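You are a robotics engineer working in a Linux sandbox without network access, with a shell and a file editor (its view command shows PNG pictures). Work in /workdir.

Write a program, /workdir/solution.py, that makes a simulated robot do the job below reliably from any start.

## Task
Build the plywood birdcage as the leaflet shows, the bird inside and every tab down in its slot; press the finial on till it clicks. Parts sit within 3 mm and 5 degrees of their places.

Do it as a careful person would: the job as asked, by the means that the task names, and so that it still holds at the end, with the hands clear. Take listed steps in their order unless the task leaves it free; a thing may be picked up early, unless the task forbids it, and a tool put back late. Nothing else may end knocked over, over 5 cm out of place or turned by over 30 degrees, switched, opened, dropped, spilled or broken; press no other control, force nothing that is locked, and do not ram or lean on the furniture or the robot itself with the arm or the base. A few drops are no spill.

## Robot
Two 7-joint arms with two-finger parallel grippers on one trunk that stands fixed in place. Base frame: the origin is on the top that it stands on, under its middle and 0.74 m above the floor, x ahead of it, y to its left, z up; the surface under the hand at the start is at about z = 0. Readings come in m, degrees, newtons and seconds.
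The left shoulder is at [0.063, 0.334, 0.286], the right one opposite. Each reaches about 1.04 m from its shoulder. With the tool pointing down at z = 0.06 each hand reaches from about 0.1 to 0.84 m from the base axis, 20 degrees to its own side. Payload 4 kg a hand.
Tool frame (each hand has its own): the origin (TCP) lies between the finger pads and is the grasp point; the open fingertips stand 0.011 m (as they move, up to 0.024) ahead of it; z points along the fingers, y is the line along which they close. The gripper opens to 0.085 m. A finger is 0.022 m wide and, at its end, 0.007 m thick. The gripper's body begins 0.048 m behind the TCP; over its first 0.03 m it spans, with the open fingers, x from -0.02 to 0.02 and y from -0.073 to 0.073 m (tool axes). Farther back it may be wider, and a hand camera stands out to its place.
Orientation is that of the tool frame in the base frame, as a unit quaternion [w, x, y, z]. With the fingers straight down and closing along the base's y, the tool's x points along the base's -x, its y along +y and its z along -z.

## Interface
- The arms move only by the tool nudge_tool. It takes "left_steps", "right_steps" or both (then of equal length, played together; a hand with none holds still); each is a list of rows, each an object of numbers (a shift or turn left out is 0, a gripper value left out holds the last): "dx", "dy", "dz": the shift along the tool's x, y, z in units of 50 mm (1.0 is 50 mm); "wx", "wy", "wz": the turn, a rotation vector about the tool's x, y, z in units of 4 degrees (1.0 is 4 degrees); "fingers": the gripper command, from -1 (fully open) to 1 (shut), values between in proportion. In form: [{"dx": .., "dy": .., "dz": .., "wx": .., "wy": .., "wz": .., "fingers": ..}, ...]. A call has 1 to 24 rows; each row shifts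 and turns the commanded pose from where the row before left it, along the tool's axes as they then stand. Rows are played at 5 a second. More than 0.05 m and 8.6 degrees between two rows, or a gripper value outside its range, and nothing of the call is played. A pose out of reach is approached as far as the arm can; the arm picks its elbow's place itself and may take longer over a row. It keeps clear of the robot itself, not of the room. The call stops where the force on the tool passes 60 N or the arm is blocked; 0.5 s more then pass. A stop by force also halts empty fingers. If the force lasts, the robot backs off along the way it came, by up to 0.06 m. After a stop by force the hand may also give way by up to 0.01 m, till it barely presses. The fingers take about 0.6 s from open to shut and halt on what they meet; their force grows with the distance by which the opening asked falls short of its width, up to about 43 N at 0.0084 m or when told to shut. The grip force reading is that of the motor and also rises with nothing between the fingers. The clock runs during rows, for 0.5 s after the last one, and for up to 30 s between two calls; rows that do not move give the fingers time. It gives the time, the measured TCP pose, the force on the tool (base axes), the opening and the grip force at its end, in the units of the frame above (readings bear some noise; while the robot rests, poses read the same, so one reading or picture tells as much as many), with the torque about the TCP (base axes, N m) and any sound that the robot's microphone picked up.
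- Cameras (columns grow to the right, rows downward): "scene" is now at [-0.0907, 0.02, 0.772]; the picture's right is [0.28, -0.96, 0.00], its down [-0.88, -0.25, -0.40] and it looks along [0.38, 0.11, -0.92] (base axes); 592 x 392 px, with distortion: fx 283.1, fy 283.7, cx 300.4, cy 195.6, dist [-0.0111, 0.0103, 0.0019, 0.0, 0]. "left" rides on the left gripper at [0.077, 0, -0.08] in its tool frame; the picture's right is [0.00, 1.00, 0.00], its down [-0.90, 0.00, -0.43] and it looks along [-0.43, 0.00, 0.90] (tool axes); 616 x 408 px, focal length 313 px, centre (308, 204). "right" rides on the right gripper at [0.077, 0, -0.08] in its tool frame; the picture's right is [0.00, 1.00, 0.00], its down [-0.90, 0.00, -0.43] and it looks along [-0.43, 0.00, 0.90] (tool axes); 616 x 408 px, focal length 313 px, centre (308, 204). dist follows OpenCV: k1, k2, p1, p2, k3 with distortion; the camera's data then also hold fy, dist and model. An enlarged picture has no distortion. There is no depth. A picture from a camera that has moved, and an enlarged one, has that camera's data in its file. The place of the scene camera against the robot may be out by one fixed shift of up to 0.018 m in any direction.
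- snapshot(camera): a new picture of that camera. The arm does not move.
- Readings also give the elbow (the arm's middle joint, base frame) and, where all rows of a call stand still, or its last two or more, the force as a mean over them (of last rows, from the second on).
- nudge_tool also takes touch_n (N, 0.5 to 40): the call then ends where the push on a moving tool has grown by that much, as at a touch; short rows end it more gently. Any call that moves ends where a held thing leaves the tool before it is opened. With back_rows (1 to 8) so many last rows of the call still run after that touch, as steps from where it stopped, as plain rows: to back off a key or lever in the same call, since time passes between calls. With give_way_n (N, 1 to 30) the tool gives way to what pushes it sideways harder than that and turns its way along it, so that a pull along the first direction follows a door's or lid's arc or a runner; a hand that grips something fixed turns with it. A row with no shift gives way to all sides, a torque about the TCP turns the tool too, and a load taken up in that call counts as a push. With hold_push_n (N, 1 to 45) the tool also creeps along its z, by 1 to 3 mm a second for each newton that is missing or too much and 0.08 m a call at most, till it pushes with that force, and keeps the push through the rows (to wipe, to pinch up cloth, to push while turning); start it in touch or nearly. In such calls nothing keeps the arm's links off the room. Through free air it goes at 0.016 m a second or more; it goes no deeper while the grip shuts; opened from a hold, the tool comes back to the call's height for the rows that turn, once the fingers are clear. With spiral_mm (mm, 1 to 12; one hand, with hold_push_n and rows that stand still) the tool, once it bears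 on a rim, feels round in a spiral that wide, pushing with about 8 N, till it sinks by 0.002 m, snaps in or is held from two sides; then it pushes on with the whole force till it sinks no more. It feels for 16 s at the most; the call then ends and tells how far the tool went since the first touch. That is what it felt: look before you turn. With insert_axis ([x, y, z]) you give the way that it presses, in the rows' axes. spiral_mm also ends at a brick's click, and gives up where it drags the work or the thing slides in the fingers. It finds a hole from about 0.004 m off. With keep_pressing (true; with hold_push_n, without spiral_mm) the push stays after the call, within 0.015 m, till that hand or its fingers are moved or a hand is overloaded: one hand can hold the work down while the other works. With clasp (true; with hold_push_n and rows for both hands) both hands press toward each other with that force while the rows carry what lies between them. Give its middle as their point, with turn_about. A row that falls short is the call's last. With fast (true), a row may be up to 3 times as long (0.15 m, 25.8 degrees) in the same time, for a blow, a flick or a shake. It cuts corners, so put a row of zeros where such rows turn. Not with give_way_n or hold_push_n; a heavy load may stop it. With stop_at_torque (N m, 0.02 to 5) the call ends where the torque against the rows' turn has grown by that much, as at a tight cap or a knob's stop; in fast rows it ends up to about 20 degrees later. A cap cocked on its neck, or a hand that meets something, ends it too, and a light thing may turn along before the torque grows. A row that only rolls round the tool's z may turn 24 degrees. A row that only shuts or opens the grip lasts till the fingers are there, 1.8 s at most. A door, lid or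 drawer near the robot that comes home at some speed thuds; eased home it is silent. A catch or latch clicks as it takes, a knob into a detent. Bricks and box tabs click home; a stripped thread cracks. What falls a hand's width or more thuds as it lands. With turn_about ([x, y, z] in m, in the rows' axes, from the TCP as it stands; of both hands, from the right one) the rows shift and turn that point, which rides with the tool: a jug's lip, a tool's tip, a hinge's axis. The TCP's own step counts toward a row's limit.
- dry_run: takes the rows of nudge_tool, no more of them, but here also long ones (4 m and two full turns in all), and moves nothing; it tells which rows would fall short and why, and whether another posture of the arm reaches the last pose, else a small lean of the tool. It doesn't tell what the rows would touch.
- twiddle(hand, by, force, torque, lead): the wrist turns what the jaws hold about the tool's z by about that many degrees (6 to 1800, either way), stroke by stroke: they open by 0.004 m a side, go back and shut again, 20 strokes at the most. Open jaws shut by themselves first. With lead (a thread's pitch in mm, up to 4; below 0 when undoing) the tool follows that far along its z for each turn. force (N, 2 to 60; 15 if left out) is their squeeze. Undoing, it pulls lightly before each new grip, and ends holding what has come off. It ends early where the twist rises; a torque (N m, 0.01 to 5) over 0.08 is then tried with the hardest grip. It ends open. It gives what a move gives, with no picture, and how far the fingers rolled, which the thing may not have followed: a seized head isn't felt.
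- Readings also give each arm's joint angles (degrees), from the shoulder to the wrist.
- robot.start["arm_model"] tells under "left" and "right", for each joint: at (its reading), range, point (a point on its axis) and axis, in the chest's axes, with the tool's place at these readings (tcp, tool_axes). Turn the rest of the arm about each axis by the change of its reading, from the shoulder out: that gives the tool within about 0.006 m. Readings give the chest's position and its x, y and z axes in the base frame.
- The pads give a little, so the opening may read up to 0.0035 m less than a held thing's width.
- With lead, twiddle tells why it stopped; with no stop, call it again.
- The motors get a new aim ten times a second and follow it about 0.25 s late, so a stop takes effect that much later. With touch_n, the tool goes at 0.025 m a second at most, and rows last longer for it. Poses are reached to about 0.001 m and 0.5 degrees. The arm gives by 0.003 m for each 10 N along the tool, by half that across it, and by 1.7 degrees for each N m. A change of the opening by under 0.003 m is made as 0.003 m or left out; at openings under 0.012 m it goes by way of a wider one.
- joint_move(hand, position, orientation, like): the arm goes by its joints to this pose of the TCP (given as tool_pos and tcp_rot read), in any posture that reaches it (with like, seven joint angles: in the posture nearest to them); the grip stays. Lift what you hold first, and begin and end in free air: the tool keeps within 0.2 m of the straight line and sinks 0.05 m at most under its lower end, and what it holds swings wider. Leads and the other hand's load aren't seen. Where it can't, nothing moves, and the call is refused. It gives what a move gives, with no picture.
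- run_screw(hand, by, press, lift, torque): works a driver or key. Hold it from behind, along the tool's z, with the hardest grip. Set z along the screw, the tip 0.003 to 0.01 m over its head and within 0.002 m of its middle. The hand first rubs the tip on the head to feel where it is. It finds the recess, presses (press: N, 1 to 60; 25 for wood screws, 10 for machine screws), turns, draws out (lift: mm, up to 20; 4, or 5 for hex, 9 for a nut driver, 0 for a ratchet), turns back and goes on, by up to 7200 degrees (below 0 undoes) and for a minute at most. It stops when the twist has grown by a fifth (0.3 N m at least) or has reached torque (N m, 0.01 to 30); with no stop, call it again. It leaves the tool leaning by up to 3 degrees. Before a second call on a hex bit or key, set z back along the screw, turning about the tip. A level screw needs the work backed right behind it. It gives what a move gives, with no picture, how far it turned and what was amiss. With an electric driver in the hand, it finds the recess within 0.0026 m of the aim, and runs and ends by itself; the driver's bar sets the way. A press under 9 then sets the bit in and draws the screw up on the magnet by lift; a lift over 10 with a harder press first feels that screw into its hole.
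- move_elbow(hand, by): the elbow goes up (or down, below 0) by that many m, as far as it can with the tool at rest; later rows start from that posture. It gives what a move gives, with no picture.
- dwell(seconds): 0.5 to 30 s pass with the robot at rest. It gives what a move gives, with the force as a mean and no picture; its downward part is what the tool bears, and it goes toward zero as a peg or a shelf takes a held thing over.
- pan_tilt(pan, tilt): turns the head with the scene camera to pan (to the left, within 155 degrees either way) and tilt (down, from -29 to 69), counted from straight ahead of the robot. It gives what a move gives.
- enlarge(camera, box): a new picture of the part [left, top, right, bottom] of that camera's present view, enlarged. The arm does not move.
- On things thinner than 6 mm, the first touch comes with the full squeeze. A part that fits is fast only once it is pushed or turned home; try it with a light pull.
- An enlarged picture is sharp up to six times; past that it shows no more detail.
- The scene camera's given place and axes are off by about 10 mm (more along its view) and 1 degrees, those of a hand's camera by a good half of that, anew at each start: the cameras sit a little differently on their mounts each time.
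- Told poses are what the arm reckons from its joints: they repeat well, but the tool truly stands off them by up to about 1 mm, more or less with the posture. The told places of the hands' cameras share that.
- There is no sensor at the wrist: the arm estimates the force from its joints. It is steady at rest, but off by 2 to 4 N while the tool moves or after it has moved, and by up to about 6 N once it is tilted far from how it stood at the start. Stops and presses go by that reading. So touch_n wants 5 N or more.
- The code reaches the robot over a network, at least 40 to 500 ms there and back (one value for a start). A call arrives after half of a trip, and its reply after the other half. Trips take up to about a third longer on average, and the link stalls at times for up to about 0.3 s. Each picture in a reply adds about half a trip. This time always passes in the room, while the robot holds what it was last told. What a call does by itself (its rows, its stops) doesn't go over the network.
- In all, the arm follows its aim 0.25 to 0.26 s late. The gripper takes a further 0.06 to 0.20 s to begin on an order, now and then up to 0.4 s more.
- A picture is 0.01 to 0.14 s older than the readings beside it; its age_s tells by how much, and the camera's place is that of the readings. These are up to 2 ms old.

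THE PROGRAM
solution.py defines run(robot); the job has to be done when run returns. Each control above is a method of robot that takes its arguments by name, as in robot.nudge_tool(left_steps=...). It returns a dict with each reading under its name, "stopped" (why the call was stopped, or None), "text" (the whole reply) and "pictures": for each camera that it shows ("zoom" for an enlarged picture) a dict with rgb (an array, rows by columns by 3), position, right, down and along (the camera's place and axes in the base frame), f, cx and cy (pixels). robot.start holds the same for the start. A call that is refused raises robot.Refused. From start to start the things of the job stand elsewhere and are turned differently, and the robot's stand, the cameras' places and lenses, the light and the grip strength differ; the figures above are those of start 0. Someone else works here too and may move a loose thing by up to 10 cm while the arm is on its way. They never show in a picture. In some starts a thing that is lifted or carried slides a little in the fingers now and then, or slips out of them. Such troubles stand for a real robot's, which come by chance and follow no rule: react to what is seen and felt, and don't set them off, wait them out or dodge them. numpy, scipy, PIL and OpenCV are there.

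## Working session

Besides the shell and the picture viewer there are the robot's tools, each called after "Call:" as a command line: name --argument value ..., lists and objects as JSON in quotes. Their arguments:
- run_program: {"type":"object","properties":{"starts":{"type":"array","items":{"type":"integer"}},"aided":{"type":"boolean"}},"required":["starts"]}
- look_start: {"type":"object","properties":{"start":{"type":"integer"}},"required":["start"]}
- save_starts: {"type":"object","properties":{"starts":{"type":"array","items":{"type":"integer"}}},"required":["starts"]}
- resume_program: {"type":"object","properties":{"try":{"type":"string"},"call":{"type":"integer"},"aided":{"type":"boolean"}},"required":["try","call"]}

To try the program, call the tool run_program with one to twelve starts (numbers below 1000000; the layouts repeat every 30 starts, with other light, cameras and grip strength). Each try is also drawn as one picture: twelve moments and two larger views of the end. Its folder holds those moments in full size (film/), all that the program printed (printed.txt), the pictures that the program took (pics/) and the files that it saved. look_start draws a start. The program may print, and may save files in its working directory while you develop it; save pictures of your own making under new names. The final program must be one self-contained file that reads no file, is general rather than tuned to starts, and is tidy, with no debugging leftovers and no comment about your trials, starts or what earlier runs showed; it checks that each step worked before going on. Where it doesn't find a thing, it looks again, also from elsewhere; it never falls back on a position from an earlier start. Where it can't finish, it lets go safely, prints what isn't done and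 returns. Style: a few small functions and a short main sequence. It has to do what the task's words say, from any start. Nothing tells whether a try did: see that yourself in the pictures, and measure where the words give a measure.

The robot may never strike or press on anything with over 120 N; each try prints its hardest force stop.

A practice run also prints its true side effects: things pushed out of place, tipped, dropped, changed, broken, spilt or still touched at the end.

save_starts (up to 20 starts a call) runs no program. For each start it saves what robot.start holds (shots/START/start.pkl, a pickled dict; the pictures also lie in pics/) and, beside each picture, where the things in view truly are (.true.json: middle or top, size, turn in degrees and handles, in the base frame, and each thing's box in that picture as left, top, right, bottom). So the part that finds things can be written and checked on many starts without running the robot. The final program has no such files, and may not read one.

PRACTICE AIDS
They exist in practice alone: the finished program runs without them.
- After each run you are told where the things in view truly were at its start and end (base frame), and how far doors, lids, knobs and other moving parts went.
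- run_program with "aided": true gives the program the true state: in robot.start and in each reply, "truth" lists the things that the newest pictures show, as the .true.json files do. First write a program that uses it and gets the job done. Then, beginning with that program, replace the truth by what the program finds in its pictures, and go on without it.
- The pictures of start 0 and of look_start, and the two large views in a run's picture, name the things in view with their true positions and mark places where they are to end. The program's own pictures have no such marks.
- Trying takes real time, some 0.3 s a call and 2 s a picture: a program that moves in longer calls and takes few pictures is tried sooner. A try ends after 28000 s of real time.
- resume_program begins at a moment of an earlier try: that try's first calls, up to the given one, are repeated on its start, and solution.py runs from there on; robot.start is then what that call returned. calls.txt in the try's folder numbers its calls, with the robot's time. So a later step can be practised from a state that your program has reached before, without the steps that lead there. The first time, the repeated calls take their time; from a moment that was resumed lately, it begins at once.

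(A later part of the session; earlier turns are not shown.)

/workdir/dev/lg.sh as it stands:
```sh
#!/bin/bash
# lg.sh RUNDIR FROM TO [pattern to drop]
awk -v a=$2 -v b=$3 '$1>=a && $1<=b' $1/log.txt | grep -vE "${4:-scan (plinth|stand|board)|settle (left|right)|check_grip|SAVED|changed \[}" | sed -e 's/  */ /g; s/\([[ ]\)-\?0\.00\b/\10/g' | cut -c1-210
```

```bash
cd /workdir; dev/lg.sh runs/028_start14 260 500 "SAVED|settle|check_grip| = " | sed 's/TRUE finial-est//'
```

```text
265 491 OFFSET (0, 0) [-0.32 -0.02 13.02 -0.25 -0.37 0.06] [-2.1, 5.7, -1.1] [-0.69 -0.01 -0.43 0.03 -1.43 -0.16]
266 493 DOWN 7 [-0.22 -0.60 2.61 -0.19 -0.32 0.13] [-1.9, 5.7, -0.7] False  [0.63 -0.42 0.52] yaw -95.0 tilt 1
267 494 DOWN 12 [-0.29 -0.48 2.81 -0.19 -0.32 0.13] [-1.9, 5.6, -0.8] False  [-0.27 -0.32 0.32] yaw -95.0 tilt 1
272 501 OFFSET (1, 0) [0.86 -0.01 12.56 0.26 0.08 -0.23] [-1.8, 5.1, -1.1] [-0.66 0.03 -0.42 -0.04 -1.39 -0.36]
273 502 DOWN 7 [0.98 -0.03 8.16 0.26 0.08 -0.23] [-2.0, 5.9, -0.5] True  [-0.17 -1.26 1.00] yaw -95.0 tilt 0
274 504 DOWN 12 [1.15 0.13 8.06 0.02 -0.53 -0.18] [-1.0, 4.9, 9.1] False  [0.05 -1.24 0.11] yaw -95.0 tilt 1
280 511 OFFSET (-1, 0) [-1.37 -0.28 13.66 0.01 -0.03 -0.18] [-2.6, 5.9, -1.3] [-0.73 0.05 -0.52 -0.07 -0.79 -0.58]
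281 513 DOWN 7 [-0.81 0.22 7.66 0.01 -0.03 -0.18] [-1.8, 6.7, -0.3] True  [0.09 -0.46 0.35] yaw -95.0 tilt 0
282 514 DOWN 12 [-0.45 -0.66 7.70 -0.13 -0.76 -0.13] [-2.0, 7.0, 8.2] False  [0.31 -0.83 0.32] yaw -95.0 tilt 1
288 522 OFFSET (0, 1) [0.19 0.68 12.74 -0.20 -0.25 -0.13] [-1.1, 6.2, -1.8] [-0.63 0.08 -0.79 -0.12 -0.58 -0.74]
289 524 DOWN 7 [0.28 0.57 8.04 -0.20 -0.25 -0.13] [-2.2, 5.7, -0.3] True  [0.12 -0.38 -0.32] yaw -95.0 tilt 0
290 525 DOWN 12 [0.61 0.58 7.92 -0.38 -0.81 -0.14] [-1.2, 4.5, 9.3] False  [0.22 -0.56 -0.19] yaw -95.0 tilt 0
298 534 OFFSET (0, -1) [0.32 -0.93 13.08 -0.15 0.20 -0.25] [-2.0, 6.8, -2.3] [-0.63 0.10 -0.73 -0.17 -0.67 -0.79]
299 536 DOWN 7 [0.43 -0.94 8.30 -0.13 -0.20 -0.32] [-2.0, 6.3, -1.1] True  [0.17 -0.05 -0.07] yaw -95.0 tilt 0
300 537 DOWN 12 [0.65 -1.00 8.19 -0.38 -0.81 -0.27] [-1.2, 5.6, 8.2] False  [0.19 -0.13 0.03] yaw -95.0 tilt 0
306 545 OFFSET (2, 0) [1.84 -0.38 13.32 0.16 0.10 -0.26] [-3.2, 4.7, -1.3] [-0.49 0.09 -0.74 -0.16 -1.21 -0.89]
307 546 DOWN 7 [1.99 -0.50 8.81 0.07 -0.18 -0.20] [-1.3, 4.6, 0.1] True  [-0.31 -0.34 0.39] yaw -95.0 tilt 0
308 548 DOWN 12 [2.21 -0.78 8.82 0.04 -0.52 -0.32] [-2.6, 5.1, -0.1] True  [-0.55 -0.53 0.38] yaw -95.0 tilt 1
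316 557 OFFSET (-2, 0) [-1.64 0.38 12.72 0.10 -0.20 0.21] [-2.5, 6.5, -1.5] [-0.60 0.12 -0.75 -0.22 -0.65 -1.05]
317 559 DOWN 7 [-1.25 0.20 8.42 0.10 -0.20 0.21] [-3.2, 5.7, -0.6] True  [0.58 0.09 0.49] yaw -95.0 tilt 1
318 560 DOWN 12 [-0.42 0.32 7.69 -0.17 -1.04 0.25] [-3.0, 7.1, 8.0] False  [-0.10 -0.47 0.23] yaw -95.0 tilt 0
327 570 OFFSET (0, 2) [0.44 2.26 12.78 -0.09 0.04 0.19] [-2.4, 6.7, -2.5] [-0.51 0.12 -0.82 -0.24 -0.90 -1.03]
328 572 DOWN 7 [0.22 1.71 9.37 -0.09 0.04 0.19] [-1.3, 4.9, -0.6] True  [-0.22 -0.44 0.21] yaw -95.0 tilt 1
329 574 DOWN 12 [-0.01 2.00 9.34 0.02 -0.49 0.12] [-1.5, 4.9, -1.3] True  [-0.04 -0.03 0.25] yaw -95.0 tilt 0
337 583 OFFSET (0, -2) [0.42 -1.96 12.88 -0.04 0.10 0.02] [-3.5, 4.7, -1.8] [-0.42 0.12 -0.89 -0.24 -1.07 -1.14]
338 585 DOWN 7 [0.55 -2.31 9.20 -0.14 -0.29 -0.04] [-1.4, 6.3, -0.6] True  [0.09 -0.38 0.10] yaw -95.0 tilt 0
339 586 DOWN 12 [0.66 -2.42 9.17 -0.29 -0.51 0.06] [-0.9, 5.1, -0.6] True  [0.03 -0.46 0.13] yaw -95.0 tilt 0
344 593 OFFSET (3, 0) [3.12 -0.08 13.58 -0.12 0.17 0.05] [-3.1, 5.2, -0.4] [-0.55 0.12 -0.80 -0.25 -0.71 -1.15]
345 595 DOWN 7 [2.87 -0.40 8.51 -0.26 0.07 0.17] [-3.1, 5.1, -0.8] True  [0.17 -0.26 0.30] yaw -95.0 tilt 1
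346 596 DOWN 12 [3.10 -0.36 8.37 -0.49 -0.43 0.21] [-2.3, 4.4, 8.5] False  [0.29 -0.34 0.45] yaw -95.0 tilt 0
356 607 OFFSET (-3, 0) [-2.87 0.45 13.78 -0.26 -0.25 0.27] [-2.4, 6.6, -2.7] [-0.56 0.11 -0.62 -0.23 -1.11 -1.14]
357 609 DOWN 7 [-2.65 0.05 9.08 -0.40 -0.57 0.13] [-2.6, 6.0, -1.0] True  [0.53 -0.72 0.45] yaw -95.0 tilt 0
358 610 DOWN 12 [-2.39 -0.14 9.07 -0.45 -0.51 0.08] [-2.1, 5.6, -1.1] True  [0.42 -0.03 0.47] yaw -95.0 tilt 0
365 619 OFFSET (0, 0) [-0.50 0.45 13.73 -0.23 0.27 0.07] [-0.4, 6.4, -0.7] [-0.69 0.11 -0.51 -0.25 -0.78 -1.14]
366 620 DOWN 7 [0.06 0.05 2.62 -0.28 0.34 0.12] [-1.7, 6.2, -1.9] False  [0.06 -0.26 0.52] yaw -95.0 tilt 1
367 621 DOWN 12 [0.10 0.17 2.96 -0.18 0.21 0.12] [-1.6, 6.2, -1.8] False  [0.16 -0.26 0.18] yaw -95.0 tilt 1
372 628 lowered 7 [0.24 0.23 0.85 0.10 -0.40 0.13]  [0.14 -0.24 0.29] yaw -95.0 tilt 1
372 628 [-2.1, 6.0, 0.0]
373 628 [-1.5, 5.7, -2.1]
374 630 open  [0.17 -0.24 -1.66] yaw -94.0 tilt 0
376 632 above  [1.57 -6.14 -42.06] yaw -94.0 tilt 0
377 634 PRESS 7 [326.90 20.10 201.80 -12.51 -85.14 -63.93] [-2.6, 5.6, 0.9]  [2.17 -6.74 -26.86] yaw -94.0 tilt 1 {'stopped': "stopped in row 9 (right hand): the force on the tool changed by as m
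378 636 ! nudge_tool heard: snap [[-2.1, 5.2, -2.2]] []
378 636 PRESS 10 [327.20 18.70 200.30 -10.36 -84.96 -65.96] [-2.1, 5.2, -2.2]  [1.90 -5.33 -26.42] yaw -94.0 tilt 0 {'stopped': "stopped in row 4 (right hand): the force on the tool changed by as
379 637 PRESS 10 [326.20 19.30 200.50 -8.62 -84.95 -68.34] [-2.1, 6.2, -1.3]  [2.71 -5.97 -26.63] yaw -94.0 tilt 0 {'stopped': "stopped in row 4 (right hand): the force on the tool changed by as 
380 639 PRESS 10 [327.30 19.70 200.50 -13.54 -84.99 -63.35] [-0.8, 4.3, 0.2]  [1.62 -5.37 -26.59] yaw -94.0 tilt 1 {'stopped': "stopped in row 4 (right hand): the force on the tool changed by as 
381 640 let_go right finial
385 644 scan plinth 0.90 [0 -1.00 0 0 0 0]
385 644 fit plinth 0.88 [0.22 0.12 -0.06 0 0 0.10] -> [324.70 31.48 -0.06 0 0 -126.89]
385 644 scan finial 0.86 [0 0 -0.50 0 0 0]
385 644 fit finial 0.92 [0 0.07 -0.03 -0.48 -0.51 0] -> [325.30 30.95 162.05 -0.28 -0.50 103.18]
```

```bash
cd /workdir; grep "PRESS 10" runs/028_start14/log.txt | head -1 | cut -c100-700; grep -h "heard" runs/0*/log.txt | cut -c1-120 | head; ls runs/025_start0/st00*
```

```text
.90 -5.33 -26.42] yaw -94.0 tilt 0 {'stopped': "stopped in row 4 (right hand): the force on the tool changed by as much as was asked; the commanded pose now lies on the row's line, as far along as the tool got", 'clock': 636.0, 'head pan, tilt': [1.8, 62.0], 'heard': 'snap', 'stopped in row 4 (right hand)': "the force on the tool changed by as much as was asked; the commanded pose now lies on the row's line, as far along as the tool got"}
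277   508    ! nudge_tool heard: snap [[-0.2, 4.5, 21.4]] []
378   636  ! nudge_tool heard: snap [[-2.1, 5.2, -2.2]] []
378   636  PRESS 10 [327.20 18.70 200.30 -10.36 -84.96 -65.96] [-2.1, 5.2, -2.2] TRUE finial-est [1.90 -5.33 -26.42] yaw
runs/025_start0/st005_1.pkl
runs/025_start0/st005_2.pkl
runs/025_start0/st005_3.pkl
runs/025_start0/st005_4.pkl
runs/025_start0/st008_1.pkl
runs/025_start0/st008_2.pkl
runs/025_start0/st008_3.pkl
runs/025_start0/st008_4.pkl
```

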